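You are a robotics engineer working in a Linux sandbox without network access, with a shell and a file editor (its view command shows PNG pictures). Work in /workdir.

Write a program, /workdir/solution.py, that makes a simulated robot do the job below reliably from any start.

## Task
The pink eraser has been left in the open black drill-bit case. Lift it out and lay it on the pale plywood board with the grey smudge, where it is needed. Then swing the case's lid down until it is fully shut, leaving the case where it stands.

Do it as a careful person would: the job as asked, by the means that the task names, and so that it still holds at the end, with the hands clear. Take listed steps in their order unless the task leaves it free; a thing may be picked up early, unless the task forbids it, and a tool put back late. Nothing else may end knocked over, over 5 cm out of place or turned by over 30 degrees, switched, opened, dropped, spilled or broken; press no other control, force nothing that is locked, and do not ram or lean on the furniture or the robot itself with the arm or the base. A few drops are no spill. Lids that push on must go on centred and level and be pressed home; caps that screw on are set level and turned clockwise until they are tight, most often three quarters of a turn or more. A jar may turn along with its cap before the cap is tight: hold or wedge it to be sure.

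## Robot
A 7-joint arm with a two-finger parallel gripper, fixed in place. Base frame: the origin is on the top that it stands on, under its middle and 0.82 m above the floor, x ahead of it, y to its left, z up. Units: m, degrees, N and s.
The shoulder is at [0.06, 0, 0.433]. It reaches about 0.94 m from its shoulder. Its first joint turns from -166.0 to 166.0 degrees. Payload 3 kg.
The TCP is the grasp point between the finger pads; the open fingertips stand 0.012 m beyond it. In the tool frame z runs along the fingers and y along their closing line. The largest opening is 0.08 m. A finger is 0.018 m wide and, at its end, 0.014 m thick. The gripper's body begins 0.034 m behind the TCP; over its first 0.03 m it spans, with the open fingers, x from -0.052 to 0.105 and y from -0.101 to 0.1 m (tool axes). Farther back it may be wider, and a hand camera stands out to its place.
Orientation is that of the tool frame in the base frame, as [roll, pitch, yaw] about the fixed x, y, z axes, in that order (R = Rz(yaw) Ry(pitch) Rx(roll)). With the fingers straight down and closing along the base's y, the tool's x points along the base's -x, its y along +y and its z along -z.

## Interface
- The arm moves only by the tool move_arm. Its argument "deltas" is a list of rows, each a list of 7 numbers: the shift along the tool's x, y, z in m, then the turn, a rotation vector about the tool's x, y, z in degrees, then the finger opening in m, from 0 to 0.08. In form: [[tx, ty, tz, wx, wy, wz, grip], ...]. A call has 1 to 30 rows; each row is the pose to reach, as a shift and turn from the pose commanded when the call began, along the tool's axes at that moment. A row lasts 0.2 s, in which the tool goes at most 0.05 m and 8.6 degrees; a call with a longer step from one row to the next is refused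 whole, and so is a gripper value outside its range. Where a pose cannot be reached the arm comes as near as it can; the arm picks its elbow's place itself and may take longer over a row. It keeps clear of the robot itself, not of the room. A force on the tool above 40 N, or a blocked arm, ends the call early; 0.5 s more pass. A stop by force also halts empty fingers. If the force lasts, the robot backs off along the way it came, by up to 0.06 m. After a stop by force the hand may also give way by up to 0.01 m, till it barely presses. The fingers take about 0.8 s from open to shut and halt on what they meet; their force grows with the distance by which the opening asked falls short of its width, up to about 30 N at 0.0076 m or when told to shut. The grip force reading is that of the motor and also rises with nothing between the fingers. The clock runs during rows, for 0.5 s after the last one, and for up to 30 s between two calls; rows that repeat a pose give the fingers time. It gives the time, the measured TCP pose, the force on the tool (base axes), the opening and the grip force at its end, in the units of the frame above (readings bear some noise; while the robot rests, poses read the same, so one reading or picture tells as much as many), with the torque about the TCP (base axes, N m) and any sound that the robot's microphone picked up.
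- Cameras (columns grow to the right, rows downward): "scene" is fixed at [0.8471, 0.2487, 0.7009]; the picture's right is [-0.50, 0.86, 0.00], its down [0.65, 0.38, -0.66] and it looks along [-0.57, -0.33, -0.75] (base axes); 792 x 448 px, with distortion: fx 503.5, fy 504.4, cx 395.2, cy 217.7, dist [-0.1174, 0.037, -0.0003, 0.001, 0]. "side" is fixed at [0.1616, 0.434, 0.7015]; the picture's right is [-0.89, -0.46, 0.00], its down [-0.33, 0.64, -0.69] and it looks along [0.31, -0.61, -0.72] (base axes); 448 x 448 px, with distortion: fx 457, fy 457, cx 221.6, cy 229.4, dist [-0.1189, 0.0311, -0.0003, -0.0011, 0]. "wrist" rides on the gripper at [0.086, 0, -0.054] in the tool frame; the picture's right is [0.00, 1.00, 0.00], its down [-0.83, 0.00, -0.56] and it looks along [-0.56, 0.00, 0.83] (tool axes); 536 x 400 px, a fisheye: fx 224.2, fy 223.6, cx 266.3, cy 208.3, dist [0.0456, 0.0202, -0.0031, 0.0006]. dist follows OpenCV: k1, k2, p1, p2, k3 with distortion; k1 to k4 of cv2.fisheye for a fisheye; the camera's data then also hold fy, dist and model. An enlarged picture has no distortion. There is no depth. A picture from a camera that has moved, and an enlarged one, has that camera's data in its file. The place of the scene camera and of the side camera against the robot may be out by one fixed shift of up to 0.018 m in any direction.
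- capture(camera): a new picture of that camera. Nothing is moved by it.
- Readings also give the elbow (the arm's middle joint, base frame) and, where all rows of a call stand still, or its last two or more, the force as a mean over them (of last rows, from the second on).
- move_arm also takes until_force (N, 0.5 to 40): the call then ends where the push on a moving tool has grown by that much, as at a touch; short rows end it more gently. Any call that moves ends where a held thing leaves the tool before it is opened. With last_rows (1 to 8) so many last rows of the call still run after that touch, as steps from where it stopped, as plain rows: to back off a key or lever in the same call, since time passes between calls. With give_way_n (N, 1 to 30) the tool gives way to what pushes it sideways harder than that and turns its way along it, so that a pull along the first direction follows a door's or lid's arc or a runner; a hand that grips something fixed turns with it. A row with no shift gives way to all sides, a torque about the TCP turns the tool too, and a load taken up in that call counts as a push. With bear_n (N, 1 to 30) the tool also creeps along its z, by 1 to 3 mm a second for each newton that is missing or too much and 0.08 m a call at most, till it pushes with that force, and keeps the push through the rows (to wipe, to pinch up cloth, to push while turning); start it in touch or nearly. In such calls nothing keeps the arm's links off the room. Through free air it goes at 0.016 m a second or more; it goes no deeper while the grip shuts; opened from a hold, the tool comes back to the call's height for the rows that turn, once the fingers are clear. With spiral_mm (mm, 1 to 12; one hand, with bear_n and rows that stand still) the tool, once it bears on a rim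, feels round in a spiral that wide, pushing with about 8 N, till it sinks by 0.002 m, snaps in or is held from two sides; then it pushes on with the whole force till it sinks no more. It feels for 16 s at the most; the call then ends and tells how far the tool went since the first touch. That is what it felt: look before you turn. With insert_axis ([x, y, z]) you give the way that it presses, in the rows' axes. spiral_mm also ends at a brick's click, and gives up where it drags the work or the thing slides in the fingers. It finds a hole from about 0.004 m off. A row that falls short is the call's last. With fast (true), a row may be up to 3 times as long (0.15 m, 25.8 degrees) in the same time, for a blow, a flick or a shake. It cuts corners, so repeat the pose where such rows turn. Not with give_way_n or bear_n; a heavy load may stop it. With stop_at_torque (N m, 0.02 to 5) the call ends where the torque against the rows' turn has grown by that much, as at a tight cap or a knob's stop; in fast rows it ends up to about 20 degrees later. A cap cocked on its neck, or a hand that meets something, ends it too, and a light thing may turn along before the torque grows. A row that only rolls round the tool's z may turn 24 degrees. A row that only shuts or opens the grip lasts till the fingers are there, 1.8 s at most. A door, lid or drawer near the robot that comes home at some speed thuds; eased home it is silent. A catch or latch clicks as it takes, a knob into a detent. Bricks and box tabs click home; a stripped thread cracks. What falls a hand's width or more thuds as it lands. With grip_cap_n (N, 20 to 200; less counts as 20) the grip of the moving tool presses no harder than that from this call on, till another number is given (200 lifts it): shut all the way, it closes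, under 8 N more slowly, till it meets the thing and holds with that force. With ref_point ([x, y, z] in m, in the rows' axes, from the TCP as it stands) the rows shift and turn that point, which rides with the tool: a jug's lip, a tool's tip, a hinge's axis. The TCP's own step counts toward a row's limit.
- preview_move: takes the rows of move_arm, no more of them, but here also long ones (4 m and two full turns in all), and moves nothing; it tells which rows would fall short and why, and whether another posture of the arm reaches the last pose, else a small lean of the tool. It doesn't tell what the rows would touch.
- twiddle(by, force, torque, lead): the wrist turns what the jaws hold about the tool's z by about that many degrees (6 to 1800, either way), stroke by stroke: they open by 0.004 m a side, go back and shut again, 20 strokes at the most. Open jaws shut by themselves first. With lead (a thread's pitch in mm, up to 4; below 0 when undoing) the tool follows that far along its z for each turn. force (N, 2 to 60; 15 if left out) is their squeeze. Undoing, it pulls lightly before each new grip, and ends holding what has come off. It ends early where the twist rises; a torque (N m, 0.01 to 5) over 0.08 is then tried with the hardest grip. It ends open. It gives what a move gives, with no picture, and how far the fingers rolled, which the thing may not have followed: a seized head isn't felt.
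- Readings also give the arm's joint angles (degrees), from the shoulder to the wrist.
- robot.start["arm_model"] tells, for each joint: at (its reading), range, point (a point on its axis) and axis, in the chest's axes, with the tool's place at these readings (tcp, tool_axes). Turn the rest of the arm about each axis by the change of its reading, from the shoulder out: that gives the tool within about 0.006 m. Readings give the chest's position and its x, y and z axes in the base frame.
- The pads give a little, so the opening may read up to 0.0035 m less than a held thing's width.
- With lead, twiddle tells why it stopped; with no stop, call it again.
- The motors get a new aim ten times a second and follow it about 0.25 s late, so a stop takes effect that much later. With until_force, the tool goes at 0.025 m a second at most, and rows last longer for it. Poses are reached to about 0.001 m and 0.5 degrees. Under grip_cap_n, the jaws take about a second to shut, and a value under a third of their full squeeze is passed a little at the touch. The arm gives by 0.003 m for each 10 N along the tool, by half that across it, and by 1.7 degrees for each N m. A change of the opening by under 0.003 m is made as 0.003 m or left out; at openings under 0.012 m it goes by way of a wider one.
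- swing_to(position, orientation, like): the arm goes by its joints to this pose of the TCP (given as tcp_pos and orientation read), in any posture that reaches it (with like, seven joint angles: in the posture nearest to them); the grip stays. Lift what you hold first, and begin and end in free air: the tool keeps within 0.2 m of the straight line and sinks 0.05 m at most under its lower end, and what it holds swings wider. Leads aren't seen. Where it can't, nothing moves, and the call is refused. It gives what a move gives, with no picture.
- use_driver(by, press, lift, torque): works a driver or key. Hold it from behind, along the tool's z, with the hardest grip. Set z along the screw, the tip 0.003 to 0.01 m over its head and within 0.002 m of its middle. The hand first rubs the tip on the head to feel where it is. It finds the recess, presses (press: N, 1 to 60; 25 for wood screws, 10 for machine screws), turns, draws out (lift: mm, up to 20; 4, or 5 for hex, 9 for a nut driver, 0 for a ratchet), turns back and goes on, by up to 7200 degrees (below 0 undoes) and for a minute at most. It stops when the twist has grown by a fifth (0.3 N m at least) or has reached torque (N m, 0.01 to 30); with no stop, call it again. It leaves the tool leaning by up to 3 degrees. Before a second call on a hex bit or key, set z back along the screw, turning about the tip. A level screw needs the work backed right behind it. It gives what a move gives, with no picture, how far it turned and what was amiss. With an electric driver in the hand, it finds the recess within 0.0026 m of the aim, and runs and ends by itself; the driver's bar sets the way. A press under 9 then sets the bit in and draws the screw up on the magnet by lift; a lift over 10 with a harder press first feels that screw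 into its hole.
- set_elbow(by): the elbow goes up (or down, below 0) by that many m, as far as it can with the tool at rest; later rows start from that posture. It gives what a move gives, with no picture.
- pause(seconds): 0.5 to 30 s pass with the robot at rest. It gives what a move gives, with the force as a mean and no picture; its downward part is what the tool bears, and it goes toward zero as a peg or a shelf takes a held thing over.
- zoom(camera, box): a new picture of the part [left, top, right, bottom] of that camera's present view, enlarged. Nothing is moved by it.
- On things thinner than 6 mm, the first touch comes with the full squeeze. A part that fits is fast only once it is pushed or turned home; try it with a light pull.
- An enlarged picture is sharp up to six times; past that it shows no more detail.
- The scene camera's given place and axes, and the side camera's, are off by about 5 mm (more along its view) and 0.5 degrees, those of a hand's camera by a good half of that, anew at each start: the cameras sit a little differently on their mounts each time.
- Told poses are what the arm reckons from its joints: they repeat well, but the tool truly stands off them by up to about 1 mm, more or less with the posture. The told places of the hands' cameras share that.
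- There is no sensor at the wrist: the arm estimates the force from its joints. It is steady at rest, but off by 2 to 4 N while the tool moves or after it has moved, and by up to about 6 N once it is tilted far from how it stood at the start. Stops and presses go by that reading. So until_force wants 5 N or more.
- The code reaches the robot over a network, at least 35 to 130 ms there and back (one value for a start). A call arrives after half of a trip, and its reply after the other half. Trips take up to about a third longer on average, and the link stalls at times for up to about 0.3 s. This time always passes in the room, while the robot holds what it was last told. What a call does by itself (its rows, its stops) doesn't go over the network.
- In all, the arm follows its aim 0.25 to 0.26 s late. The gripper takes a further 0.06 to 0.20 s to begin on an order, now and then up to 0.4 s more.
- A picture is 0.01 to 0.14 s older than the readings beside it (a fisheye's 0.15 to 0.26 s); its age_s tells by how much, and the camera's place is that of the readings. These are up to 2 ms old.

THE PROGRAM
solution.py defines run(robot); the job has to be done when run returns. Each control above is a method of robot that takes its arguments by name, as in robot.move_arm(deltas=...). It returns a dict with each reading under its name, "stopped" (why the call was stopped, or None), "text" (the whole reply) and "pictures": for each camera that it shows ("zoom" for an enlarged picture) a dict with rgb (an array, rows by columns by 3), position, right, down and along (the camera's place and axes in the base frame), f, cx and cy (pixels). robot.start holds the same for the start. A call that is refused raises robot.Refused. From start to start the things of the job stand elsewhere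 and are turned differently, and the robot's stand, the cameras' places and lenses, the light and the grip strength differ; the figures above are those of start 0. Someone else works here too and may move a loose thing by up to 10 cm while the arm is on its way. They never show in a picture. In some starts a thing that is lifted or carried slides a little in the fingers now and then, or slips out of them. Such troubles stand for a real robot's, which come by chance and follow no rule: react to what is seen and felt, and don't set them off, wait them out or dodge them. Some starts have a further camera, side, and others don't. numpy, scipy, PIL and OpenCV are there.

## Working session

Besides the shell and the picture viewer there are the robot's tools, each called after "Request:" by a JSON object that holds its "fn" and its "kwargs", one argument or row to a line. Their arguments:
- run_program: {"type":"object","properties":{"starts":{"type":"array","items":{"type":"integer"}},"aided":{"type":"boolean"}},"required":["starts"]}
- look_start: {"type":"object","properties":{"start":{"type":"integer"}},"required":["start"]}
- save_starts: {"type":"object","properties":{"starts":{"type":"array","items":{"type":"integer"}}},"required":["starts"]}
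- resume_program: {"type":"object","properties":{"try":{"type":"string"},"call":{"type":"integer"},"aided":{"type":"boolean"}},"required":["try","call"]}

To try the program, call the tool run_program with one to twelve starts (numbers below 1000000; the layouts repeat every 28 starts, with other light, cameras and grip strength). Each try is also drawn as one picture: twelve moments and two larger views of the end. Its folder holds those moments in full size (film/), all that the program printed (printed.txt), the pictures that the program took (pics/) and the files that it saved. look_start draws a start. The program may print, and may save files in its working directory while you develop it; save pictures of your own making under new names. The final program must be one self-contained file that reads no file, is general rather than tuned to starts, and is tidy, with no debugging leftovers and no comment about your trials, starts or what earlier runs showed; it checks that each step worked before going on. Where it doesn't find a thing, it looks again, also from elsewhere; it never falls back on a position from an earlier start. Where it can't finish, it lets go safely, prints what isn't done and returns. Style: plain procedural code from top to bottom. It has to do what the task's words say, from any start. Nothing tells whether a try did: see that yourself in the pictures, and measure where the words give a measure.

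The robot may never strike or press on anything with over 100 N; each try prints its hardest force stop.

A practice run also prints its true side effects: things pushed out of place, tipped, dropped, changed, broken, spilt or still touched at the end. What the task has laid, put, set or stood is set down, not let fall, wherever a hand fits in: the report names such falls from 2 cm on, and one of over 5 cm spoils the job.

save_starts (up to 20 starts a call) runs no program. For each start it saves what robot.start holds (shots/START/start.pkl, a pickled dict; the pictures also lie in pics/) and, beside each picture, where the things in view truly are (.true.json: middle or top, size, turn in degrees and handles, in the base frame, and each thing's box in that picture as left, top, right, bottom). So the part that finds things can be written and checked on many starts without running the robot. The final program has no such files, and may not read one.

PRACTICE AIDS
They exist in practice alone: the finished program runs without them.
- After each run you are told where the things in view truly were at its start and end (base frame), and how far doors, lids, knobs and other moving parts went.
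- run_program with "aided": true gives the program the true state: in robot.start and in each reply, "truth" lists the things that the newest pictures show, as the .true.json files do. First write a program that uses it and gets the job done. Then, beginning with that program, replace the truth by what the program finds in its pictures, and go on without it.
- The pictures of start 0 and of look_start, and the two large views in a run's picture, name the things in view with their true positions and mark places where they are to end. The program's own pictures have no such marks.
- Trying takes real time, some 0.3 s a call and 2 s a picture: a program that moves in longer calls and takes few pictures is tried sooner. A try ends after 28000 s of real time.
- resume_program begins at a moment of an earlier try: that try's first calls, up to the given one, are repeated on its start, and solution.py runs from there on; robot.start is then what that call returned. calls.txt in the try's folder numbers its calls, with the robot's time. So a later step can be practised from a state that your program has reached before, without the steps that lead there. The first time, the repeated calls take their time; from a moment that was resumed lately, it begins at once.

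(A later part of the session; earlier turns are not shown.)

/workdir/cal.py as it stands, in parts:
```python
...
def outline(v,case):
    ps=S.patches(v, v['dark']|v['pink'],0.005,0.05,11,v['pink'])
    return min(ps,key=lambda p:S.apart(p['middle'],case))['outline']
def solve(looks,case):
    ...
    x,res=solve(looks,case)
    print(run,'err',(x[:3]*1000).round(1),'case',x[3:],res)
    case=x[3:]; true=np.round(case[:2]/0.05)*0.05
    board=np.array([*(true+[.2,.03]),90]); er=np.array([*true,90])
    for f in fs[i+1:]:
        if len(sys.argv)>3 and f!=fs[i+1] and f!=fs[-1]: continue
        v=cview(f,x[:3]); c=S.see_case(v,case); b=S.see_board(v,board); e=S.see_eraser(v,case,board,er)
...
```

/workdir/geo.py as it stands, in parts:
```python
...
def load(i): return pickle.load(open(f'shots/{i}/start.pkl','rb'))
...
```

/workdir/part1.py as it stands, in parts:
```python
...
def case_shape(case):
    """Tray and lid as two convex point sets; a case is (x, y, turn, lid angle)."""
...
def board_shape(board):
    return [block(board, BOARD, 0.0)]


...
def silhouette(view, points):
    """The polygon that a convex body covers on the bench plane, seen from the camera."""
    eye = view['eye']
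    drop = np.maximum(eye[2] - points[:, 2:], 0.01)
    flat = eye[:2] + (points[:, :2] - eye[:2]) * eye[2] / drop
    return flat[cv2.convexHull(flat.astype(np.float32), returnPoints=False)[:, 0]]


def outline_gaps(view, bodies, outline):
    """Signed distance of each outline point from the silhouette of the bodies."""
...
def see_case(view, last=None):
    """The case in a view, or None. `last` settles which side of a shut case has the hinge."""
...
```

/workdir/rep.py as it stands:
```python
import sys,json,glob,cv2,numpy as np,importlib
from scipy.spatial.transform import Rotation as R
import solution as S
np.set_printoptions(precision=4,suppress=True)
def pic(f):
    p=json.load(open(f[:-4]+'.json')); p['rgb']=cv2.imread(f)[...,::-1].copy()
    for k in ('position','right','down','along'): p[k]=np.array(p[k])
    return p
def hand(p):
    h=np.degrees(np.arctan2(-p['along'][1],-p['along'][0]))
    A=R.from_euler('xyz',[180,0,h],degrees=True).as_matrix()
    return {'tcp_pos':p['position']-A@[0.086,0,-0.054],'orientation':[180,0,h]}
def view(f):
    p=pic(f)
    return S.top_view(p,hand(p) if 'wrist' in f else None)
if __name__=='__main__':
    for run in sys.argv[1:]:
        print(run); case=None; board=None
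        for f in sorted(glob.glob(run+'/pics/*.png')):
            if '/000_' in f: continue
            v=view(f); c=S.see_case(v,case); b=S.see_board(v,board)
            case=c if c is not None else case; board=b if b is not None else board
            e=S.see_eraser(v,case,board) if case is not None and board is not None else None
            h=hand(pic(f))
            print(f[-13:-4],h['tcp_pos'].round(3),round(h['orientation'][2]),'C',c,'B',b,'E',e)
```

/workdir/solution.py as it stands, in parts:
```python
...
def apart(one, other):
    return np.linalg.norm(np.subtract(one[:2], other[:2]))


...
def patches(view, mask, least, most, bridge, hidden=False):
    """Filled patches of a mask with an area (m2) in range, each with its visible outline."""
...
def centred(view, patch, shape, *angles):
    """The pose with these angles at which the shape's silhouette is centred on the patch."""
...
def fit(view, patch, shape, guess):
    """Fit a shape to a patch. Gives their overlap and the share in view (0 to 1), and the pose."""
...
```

View /workdir/v/a.png

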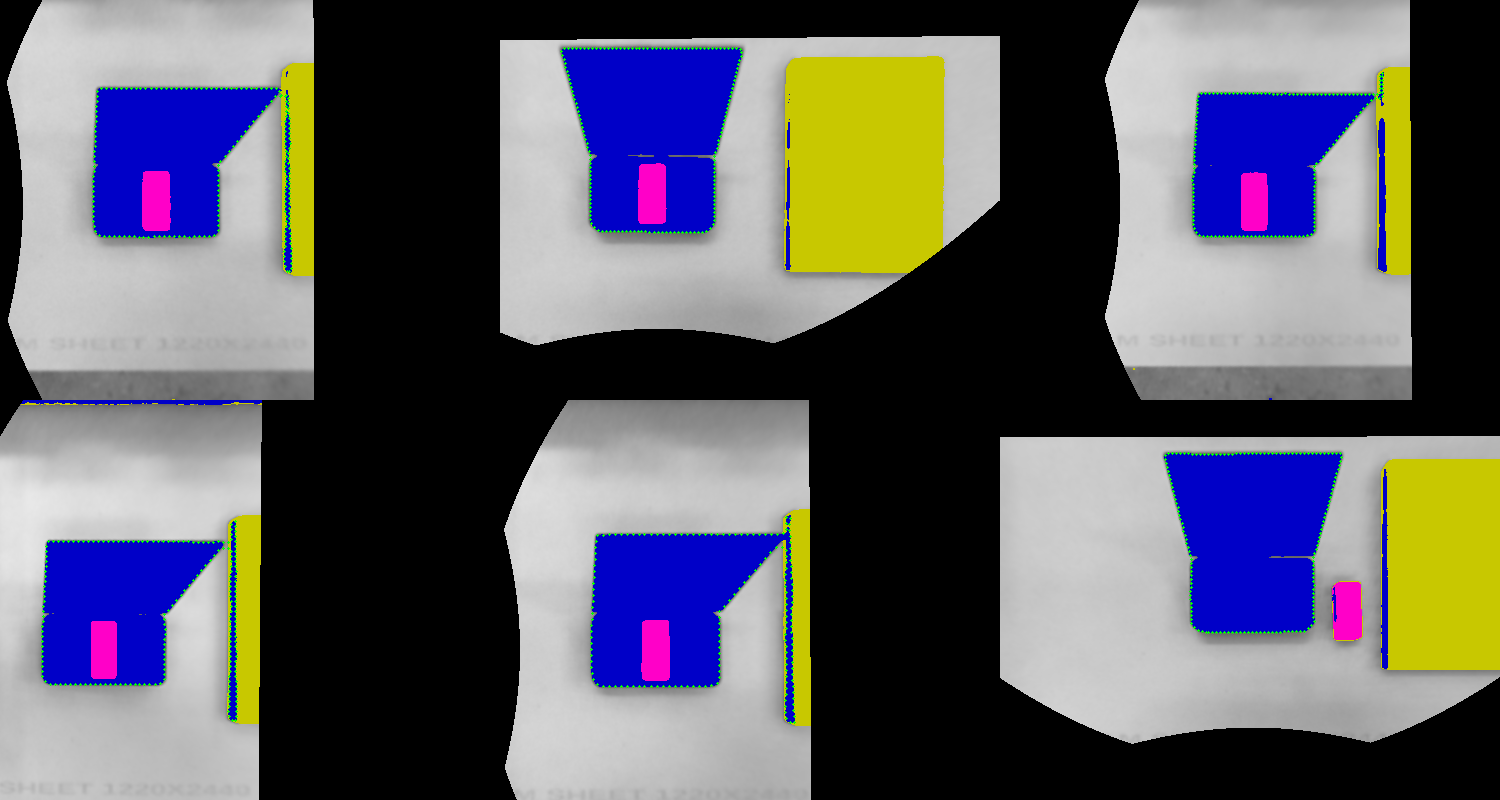

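```bash
cd /workdir; python3 - <<'EOF'
s=open('cal.py').read()
s=s.replace("""    return min(ps,key=lambda p:S.apart(p['middle'],case))['outline']""","""    pts=np.vstack([p['outline'] for p in ps]); own=S.see_case(v,case)
    return pts[np.abs(S.outline_gaps(v,S.case_shape(own),pts))<0.007]""")
s=s.replace("case=x[3:];","case=x[3:].copy(); case[3]=min(case[3],121);")
s=s.replace("f!=fs[-1]","f!=fs[-1] and hand(pic(f))['tcp_pos'][2]>0.13").replace("[array","[")
s=s.replace("x[3:],res)","x[3:],[float(r[1]) for r in res])")
open('cal.py','w').write(s)
EOF
python3 cal.py runs/008_start10[1-6] runs/008_start109 runs/008_start110 runs/007_start* | cut -c1-150
```

```text
runs/008_start101 err [-4.2  1.8 -4.4] case [  0.4496   0.0508 359.7325 120.2831] [0.8, 0.9, 1.1]
    008 [0.45  0.074 0.161] C [ -0.9   0.3 360.  122. ] B [ 1.5 -0.1 90.2] E [-1.1 -0.7 90.4]
    015 [0.449 0.041 0.11 ] C None B [  8.9  -0.9 270.2] E [ 0.4  0.1 89.4]
    017 [0.449 0.041 0.065] C None B None E [-0.5  1.6 89.2]
    024 [0.648 0.077 0.056] C None B [  1.3  -0.7 269.5] E None
    033 [0.452 0.148 0.116] C [ -0.1  -0.3 359.7 122. ] B [11.7  0.  90.9] E [198.9  33.6  88.9]
    042 [0.45  0.072 0.161] C [ -0.9  -4.3 359.   -2. ] B [ 3.6 -1.1 90.1] E [197.7  33.2  89.1]
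runs/008_start102 err [-0.4  1.9 -1. ] case [  0.3501   0.0506 359.9356 122.1008] [0.9, 0.7, 1.1]
    008 [0.353 0.07  0.161] C [  0.3   1.1 359.9 122. ] B [ 6.   0.6 90.7] E [ 0.2 -0.5 89.7]
    015 [0.351 0.045 0.111] C None B [ 6.6  0.3 93. ] E [-0.6 -0.1 90.2]
    018 [0.35  0.046 0.065] C None B None E [-0.3  0.9 88.9]
    024 [0.555 0.08  0.055] C None B [ -1.3  -1.3 270. ] E None
    034 [0.35  0.147 0.115] C [ -0.1   2.2 360.1 118.3] B [12.8  1.  91. ] E None
    043 [0.351 0.07  0.16 ] C [ -0.   -3.6 360.5  -2. ] B [ 7.1  1.2 91.4] E [208.2  32.7  89.2]
runs/008_start103 err [ 0.5 -0.4  2.6] case [  0.349   -0.0007 360.0435 122.0477] [0.9, 0.7, 1.2]
    010 [0.348 0.02  0.162] C [ -1.2  -0.2 360.3 122. ] B [ 4.5  0.2 91.6] E [-1.3 -1.9 90.5]
    016 [ 0.348 -0.006  0.111] C None B [  9.4  -0.7 270.6] E [-1.3 -0.8 90. ]
    019 [ 0.348 -0.007  0.064] C None B None E [-1.4  0.4 89.8]
    025 [0.556 0.03  0.055] C None B [  0.2  -2.  270. ] E None
    027 [0.544 0.026 0.056] C None B [-0.2 -2.4 89.8] E None
    037 [0.345 0.098 0.116] C [ -1.5   0.7 360.  118.3] B [11.7 -0.3 90.6] E None
    045 [0.345 0.022 0.161] C [ -1.5  -3.7 359.9  -2. ] B [ 5.8 -0.6 91.6] E [194.8  29.9  90.7]
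runs/008_start104 err [ 0.1 -2.6 -2.4] case [  0.3497   0.0006 360.2724 121.701 ] [1.5, 0.6, 3.2]
    010 [0.348 0.017 0.161] C [ -0.2   2.6 360.4 122. ] B [ 3.8  3.3 90.8] E [-0.1  0.3 90.7]
    016 [ 0.349 -0.005  0.11 ] C None B [  6.7   1.1 272.9] E [ 0.1  0.4 89.5]
    019 [ 0.348 -0.004  0.065] C None B None E [ 0.1  1.8 89.9]
    025 [0.55  0.029 0.056] C None B [ -1.8  -0.6 270.3] E None
    035 [0.349 0.096 0.115] C [ -1.7   0.8 360.1 119.6] B [ 9.   1.1 91. ] E None
    043 [0.349 0.019 0.16 ] C [  0.2  -3.6 360.1  -2. ] B [ 4.6  0.5 91. ] E [202.7  32.4  88.7]
runs/008_start105 err [-0.9  2.1 -6.3] case [  0.4494   0.0503 359.8804 121.7924] [0.8, 0.7, 0.6]
    010 [0.45  0.07  0.161] C [ -0.8   0.2 360.  122. ] B [ 2.8 -0.9 90.1] E [-1.2 -0.8 90.3]
    027 [0.452 0.036 0.11 ] C None B [  8.4  -0.9 270. ] E [-1.5 -0.1 90.2]
    029 [0.453 0.036 0.065] C None B None E [-1.   1.6 90. ]
    035 [0.648 0.074 0.056] C None B [ -1.6  -0.1 270. ] E None
    045 [0.456 0.146 0.115] C [ -0.4   0.8 360.4 122. ] B [ 9.5  1.9 91.1] E [199.1  40.6  89.2]
    053 [0.456 0.069 0.16 ] C [ -0.1  -2.6 359.9  -2. ] B [ 1.9 -0.4 90.2] E [197.6  39.4  89.2]
runs/008_start106 err [-1.4  1.3 -4.4] case [  0.3509   0.0511 359.8486 121.2762] [0.9, 0.6, 0.8]
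    008 [0.354 0.07  0.16 ] C [  1.2   1.4 360.  122. ] B [ 4.6  0.  90.2] E [ 1.  -0.1 90.6]
    015 [0.352 0.04  0.111] C None B [ 11.4   0.1 270.3] E [ 1.2  0.8 90.1]
    018 [0.352 0.04  0.064] C None B None E [-0.   2.7 91.2]
    024 [0.55  0.078 0.056] C None B [ -1.    0.2 270. ] E None
    034 [0.355 0.147 0.115] C [  0.4   0.5 360.  122. ] B [10.4  1.  91.1] E [201.3  36.7  88.5]
    042 [0.355 0.07  0.161] C [  0.6  -2.5 359.4  -2. ] B [ 2.6  0.1 90.2] E [200.9  36.1  89.7]
runs/008_start109 err [ 0.1 -0.1 -6. ] case [  0.2996   0.0003 359.9804 120.2573] [0.7, 0.6, 0.7]
    010 [0.301 0.02  0.16 ] C [ -0.3   0.2 360.  121.9] B [ 1.6 -0.5 89.8] E [-0.4 -0.8 90.1]
    027 [ 0.298 -0.013  0.11 ] C None B [  5.4  -1.8 270.4] E [-0.3 -0.6 89.5]
    029 [ 0.298 -0.011  0.064] C None B None E [-0.4  1.1 89.5]
    035 [0.497 0.024 0.056] C None B [ -1.   -1.  269.9] E None
    045 [0.293 0.095 0.115] C [ -3.7  -0.5 359.2 121. ] B [11.3 -0.7 90.6] E None
    053 [ 0.292 -0.008  0.155] C [ -3.9  -2.4 358.7  -2. ] B [ 3.  -1.  89.8] E [199.   35.3  88.6]
runs/008_start110 err [-1.  -0.2 -1.2] case [  0.35     0.0012 360.2827 121.9823] [0.7, 0.6, 0.7]
    010 [0.35  0.022 0.161] C [  0.4   1.5 360.6 122. ] B [ 5.4  2.2 91.4] E [-0.   0.1 90.3]
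    017 [ 0.351 -0.002  0.11 ] C None B [  7.4   0.6 270.9] E [-2.2  0.1 90. ]
    019 [ 0.349 -0.002  0.065] C None B None E [-0.8  3.1 89.2]
    026 [0.553 0.032 0.055] C None B [ -1.   -0.1 270. ] E None
    036 [0.35  0.098 0.116] C [  0.2   2.1 360.5 118.7] B [12.1  2.3 91.2] E None
    044 [0.351 0.021 0.161] C [  0.1  -1.5 360.4  -2. ] B [ 6.5  2.2 91.3] E [205.2  35.   90. ]
runs/007_start15 err [ 7.3 -1.  -1.1] case [  0.3514   0.0491 359.8435 122.2463] [0.8, 0.7, 1.3]
    009 [0.35  0.059 0.16 ] C [  1.8  -0.3 359.8 122. ] B [ 5.5 -2.5 90.1] E [ 1.4 -1.7 89.7]
    015 [0.353 0.045 0.109] C None B [13.2 -0.6 90.7] E [ 1.1  1.  89.3]
    018 [0.35  0.045 0.063] C None B None E [ 0.3  0.8 89.3]
    024 [0.556 0.078 0.055] C None B [  0.5  -1.4 269.9] E None
    034 [0.353 0.146 0.115] C [  1.6   2.8 360.1 117.2] B [13.9  0.2 90.3] E None
    042 [0.352 0.068 0.16 ] C [  2.4  -3.1 359.8  -2. ] B [ 8.4 -1.1 91.4] E [209.   31.5  90.8]
runs/007_start17 err [ 0.8 -0.9  0.3] case [  0.4502   0.0499 359.7237 121.5073] [0.8, 0.7, 0.9]
    008 [0.45  0.068 0.161] C [  0.2   0.1 359.7 122. ] B [ 3.  -2.5 90.1] E [ 0.2 -1.5 89.4]
    015 [0.45  0.044 0.111] C None B [  7.8  -1.9 270.2] E [-1.2 -1.1 89.9]
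    017 [0.449 0.045 0.064] C None B None E [ 1.7  1.6 89.6]
    024 [0.651 0.078 0.056] C None B [ -0.1  -1.6 269.5] E None
    033 [0.449 0.147 0.114] C [  0.3   0.2 360.  120.5] B [11.8 -0.8 90.8] E None
    042 [0.448 0.07  0.16 ] C [ -0.3  -4.3 359.4  -2. ] B [ 2.8 -1.9 90.3] E [200.6  30.6  90.4]Traceback (most recent call last):
  File "/workdir/cal.py", line 26, in <module>
    i=[k for k in range(1,len(fs)) if abs(abs(hs[k]['orientation'][2])-180)<5 and abs(hs[k]['tcp_pos'][2]-0.16)<.01][0]
      ~~~~~~~~~~~~~~~~~~~~~~~~~~~~~~~~~~~~~~~~~~~~~~~~~~~~~~~~~~~~~~~~~~~~~~~~~~~~~~~~~~~~~~~~~~~~~~~~~~~~~~~~~~~~~~^^^
IndexError: list index out of range
```

```bash
cd /workdir; nproc; cat > fp.py <<'EOF'
import sys,glob,numpy as np,cv2,re
from multiprocessing import Pool
import solution as S
from rep import pic,hand,view
def one(f):
    cv2.setNumThreads(1)
    v=view(f); out=[]
    bench=v['shown']&~v['dark']&~v['wood']
    for name,ps,shape,qs,ex in (('B',S.patches(v,v['wood'],0.007,0.04,5),S.board_shape,(0,90),()),('C',S.patches(v,v['dark']|v['pink'],0.005,0.05,11,v['pink']),S.case_shape,(0,90,180,270),(120,))):
        for p in ps:
            o,sh,pose=max((S.fit(v,p,shape,S.centred(v,p,shape,p['turn']+q,*ex)) for q in qs),key=lambda t:t[0])
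            m=p['filled'].astype(np.uint8)
            ring=(cv2.dilate(m,np.ones((41,41),np.uint8))>0)&~(cv2.dilate(m,np.ones((17,17),np.uint8))>0)&v['shown']
            out.append((f,name,o,sh,pose,bench[ring].mean() if ring.any() else 0))
    return out
if __name__=='__main__':
    fs=sorted(glob.glob('runs/00[78]*/pics/*.png'))+sorted(glob.glob('shots/*/pics/*.png'))
    print(len(fs))
    with Pool(4) as P: res=[r for rs in P.map(one,fs,8) for r in rs]
    import pickle; pickle.dump(res,open('fp.pkl','wb'))
EOF
export OMP_NUM_THREADS=1 OPENBLAS_NUM_THREADS=1; time python3 fp.py; python3 - <<'EOF'
import pickle,numpy as np
np.set_printoptions(precision=3,suppress=True)
res=pickle.load(open('/workdir/fp.pkl','rb'))
for name,thr in (('B',.85),('C',.82)):
    R=[r for r in res if r[1]==name and r[2]>thr-0.07 and r[3]>0.4]
    ok=lambda r:(0.47<r[4][0]<0.74 and 0<r[4][1]<0.11) if name=='B' else (0.27<r[4][0]<0.53 and -0.03<r[4][1]<0.08)
    print(name,'true',sum(map(ok,R)),'ring',np.percentile([r[5] for r in R if ok(r)],[0,1,5,50]),'overlap',np.percentile([r[2] for r in R if ok(r)],[0,1,5,50]))
    for r in R:
        if not ok(r): print('  false',r[0],round(r[2],2),round(r[3],2),r[4],round(r[5],2))
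EOF
```

```text
2
376
B true 333 ring [0.924 0.947 0.98  1.   ] overlap [0.832 0.886 0.917 0.96 ]
  false runs/007_start15/pics/006_wrist.png 0.94 0.66 [  0.4     0.382 182.717] 0.92
  false runs/007_start17/pics/006_wrist.png 0.84 0.54 [ 0.56   0.39  -6.284] 0.28
  false runs/008_start102/pics/006_wrist.png 0.85 0.59 [ 0.452  0.384 -2.737] 0.37
  false runs/008_start103/pics/007_wrist.png 0.91 0.72 [0.399 0.344 6.814] 0.58
  false runs/008_start104/pics/000_wrist.png 0.83 0.75 [  0.621   0.355 179.638] 0.13
  false runs/008_start104/pics/001_wrist.png 0.82 0.75 [  0.62    0.355 178.972] 0.12
  false runs/008_start104/pics/007_wrist.png 0.82 0.55 [  0.47    0.35  173.076] 0.24
  false runs/008_start105/pics/012_wrist.png 0.83 0.57 [ 0.568  0.38  -7.809] 0.32
  false runs/008_start106/pics/000_side.png 0.85 0.49 [  0.2    -0.263 159.81 ] 0.19
  false runs/008_start107/pics/001_wrist.png 0.78 0.77 [  0.553   0.37  171.531] 0.54
  false runs/008_start107/pics/006_wrist.png 0.9 0.65 [  0.515   0.385 179.613] 0.47
  false runs/008_start109/pics/007_wrist.png 0.79 0.7 [0.333 0.327 3.784] 0.76
  false runs/008_start109/pics/017_wrist.png 0.87 0.76 [  0.351   0.331 184.04 ] 0.67
  false runs/008_start110/pics/007_wrist.png 0.89 0.71 [0.408 0.345 6.907] 0.37
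  false shots/13/pics/000_wrist.png 0.8 0.59 [  0.54    0.313 179.398] 0.96
  false shots/23/pics/000_wrist.png 0.78 0.79 [  0.517   0.372 181.107] 0.78
  false shots/37/pics/000_side.png 0.87 0.4 [ 0.878 -0.024 20.176] 0.97
  false shots/9/pics/000_wrist.png 0.79 0.77 [  0.666   0.373 -13.485] 0.29
C true 331 ring [0.766 0.776 0.834 0.957] overlap [0.791 0.796 0.892 0.953]
  false runs/008_start102/pics/000_scene.png 0.93 1.0 [  0.173  -0.266  31.679 103.122] 0.73
  false shots/10/pics/000_scene.png 0.8 1.0 [  0.151  -0.221 252.031 122.   ] 0.54
  false shots/16/pics/000_side.png 0.81 1.0 [  0.537   0.382 392.461  64.219] 0.1
  false shots/19/pics/000_side.png 0.9 0.62 [  0.102  -0.038 270.277  85.992] 0.99
  false shots/35/pics/000_scene.png 0.82 1.0 [ 0.212 -0.259 29.238 97.977] 0.99
  false shots/38/pics/000_side.png 0.76 0.62 [  0.107   0.011 267.54  117.425] 1.0
  false shots/7/pics/000_wrist.png 0.77 0.49 [  0.072   0.138 269.754 122.   ] 1.0
real	3m1.710s
user	5m47.749s
sys	0m6.625s
```

```bash
cd /workdir; export OMP_NUM_THREADS=1 OPENBLAS_NUM_THREADS=1; cat > fp2.py <<'EOF'
import pickle,numpy as np,cv2, solution as S
from rep import view
res=pickle.load(open('/workdir/fp.pkl','rb'))
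R=[r for r in res if r[1]=='B' and r[2]>0.78 and r[3]>0.4]
ok=lambda r:(0.47<r[4][0]<0.74 and 0<r[4][1]<0.11)
T=[]
for r in [r for r in R if not ok(r)]+[r for r in R if ok(r)][::2]:
    v=view(r[0])
    m=np.zeros((900,900),np.uint8); c=(S.silhouette(v,S.board_shape(r[4])[0])-S.MAP_ORIGIN)/S.MAP_CELL
    cv2.fillConvexPoly(m,c.astype(np.int32),1); m=(m>0)&v['shown']&v['wood']
    q=np.percentile(v['light'][m],[25,50,75])
    g=cv2.GaussianBlur(v['light'],(0,0),1.0); e=np.hypot(cv2.Sobel(g,cv2.CV_32F,1,0),cv2.Sobel(g,cv2.CV_32F,0,1))/8
    t=[q[1],(q[2]-q[0])/q[1],np.median(e[m])*100]
    if ok(r): T.append(t)
    else: print(r[0],np.round([r[2],r[3],r[5]],2),np.round(t,2))
print(np.percentile(T,[0,2,50,98,100],axis=0).round(2))
EOF
python3 fp2.py
```

```text
runs/007_start15/pics/006_wrist.png [0.94 0.66 0.92] [0.63 0.1  0.51]
runs/007_start17/pics/006_wrist.png [0.84 0.54 0.28] [0.55 0.11 0.39]
runs/008_start102/pics/006_wrist.png [0.85 0.59 0.37] [0.55 0.1  0.4 ]
runs/008_start103/pics/007_wrist.png [0.91 0.72 0.58] [0.58 0.09 0.41]
runs/008_start104/pics/000_wrist.png [0.83 0.75 0.13] [0.55 0.13 0.24]
runs/008_start104/pics/001_wrist.png [0.82 0.75 0.12] [0.56 0.13 0.24]
runs/008_start104/pics/007_wrist.png [0.82 0.55 0.24] [0.55 0.1  0.34]
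runs/008_start105/pics/012_wrist.png [0.83 0.57 0.32] [0.55 0.09 0.36]
runs/008_start106/pics/000_side.png [0.85 0.49 0.19] [0.53 0.1  0.36]
runs/008_start107/pics/001_wrist.png [0.78 0.77 0.54] [0.6  0.14 0.33]
runs/008_start107/pics/006_wrist.png [0.9  0.65 0.47] [0.56 0.1  0.42]
runs/008_start109/pics/007_wrist.png [0.79 0.7  0.76] [0.6  0.1  0.49]
runs/008_start109/pics/017_wrist.png [0.87 0.76 0.67] [0.58 0.08 0.42]
runs/008_start110/pics/007_wrist.png [0.89 0.71 0.37] [0.55 0.09 0.41]
shots/13/pics/000_wrist.png [0.8  0.59 0.96] [0.59 0.16 0.34]
shots/23/pics/000_wrist.png [0.78 0.79 0.78] [0.59 0.1  0.31]
shots/37/pics/000_side.png [0.87 0.4  0.97] [0.72 0.27 0.81]
shots/9/pics/000_wrist.png [0.79 0.77 0.29] [0.57 0.14 0.3 ]
[[0.77 0.02 0.15]
 [0.78 0.03 0.18]
 [0.9  0.04 0.24]
 [0.94 0.12 0.34]
 [0.95 0.14 0.4 ]]
```

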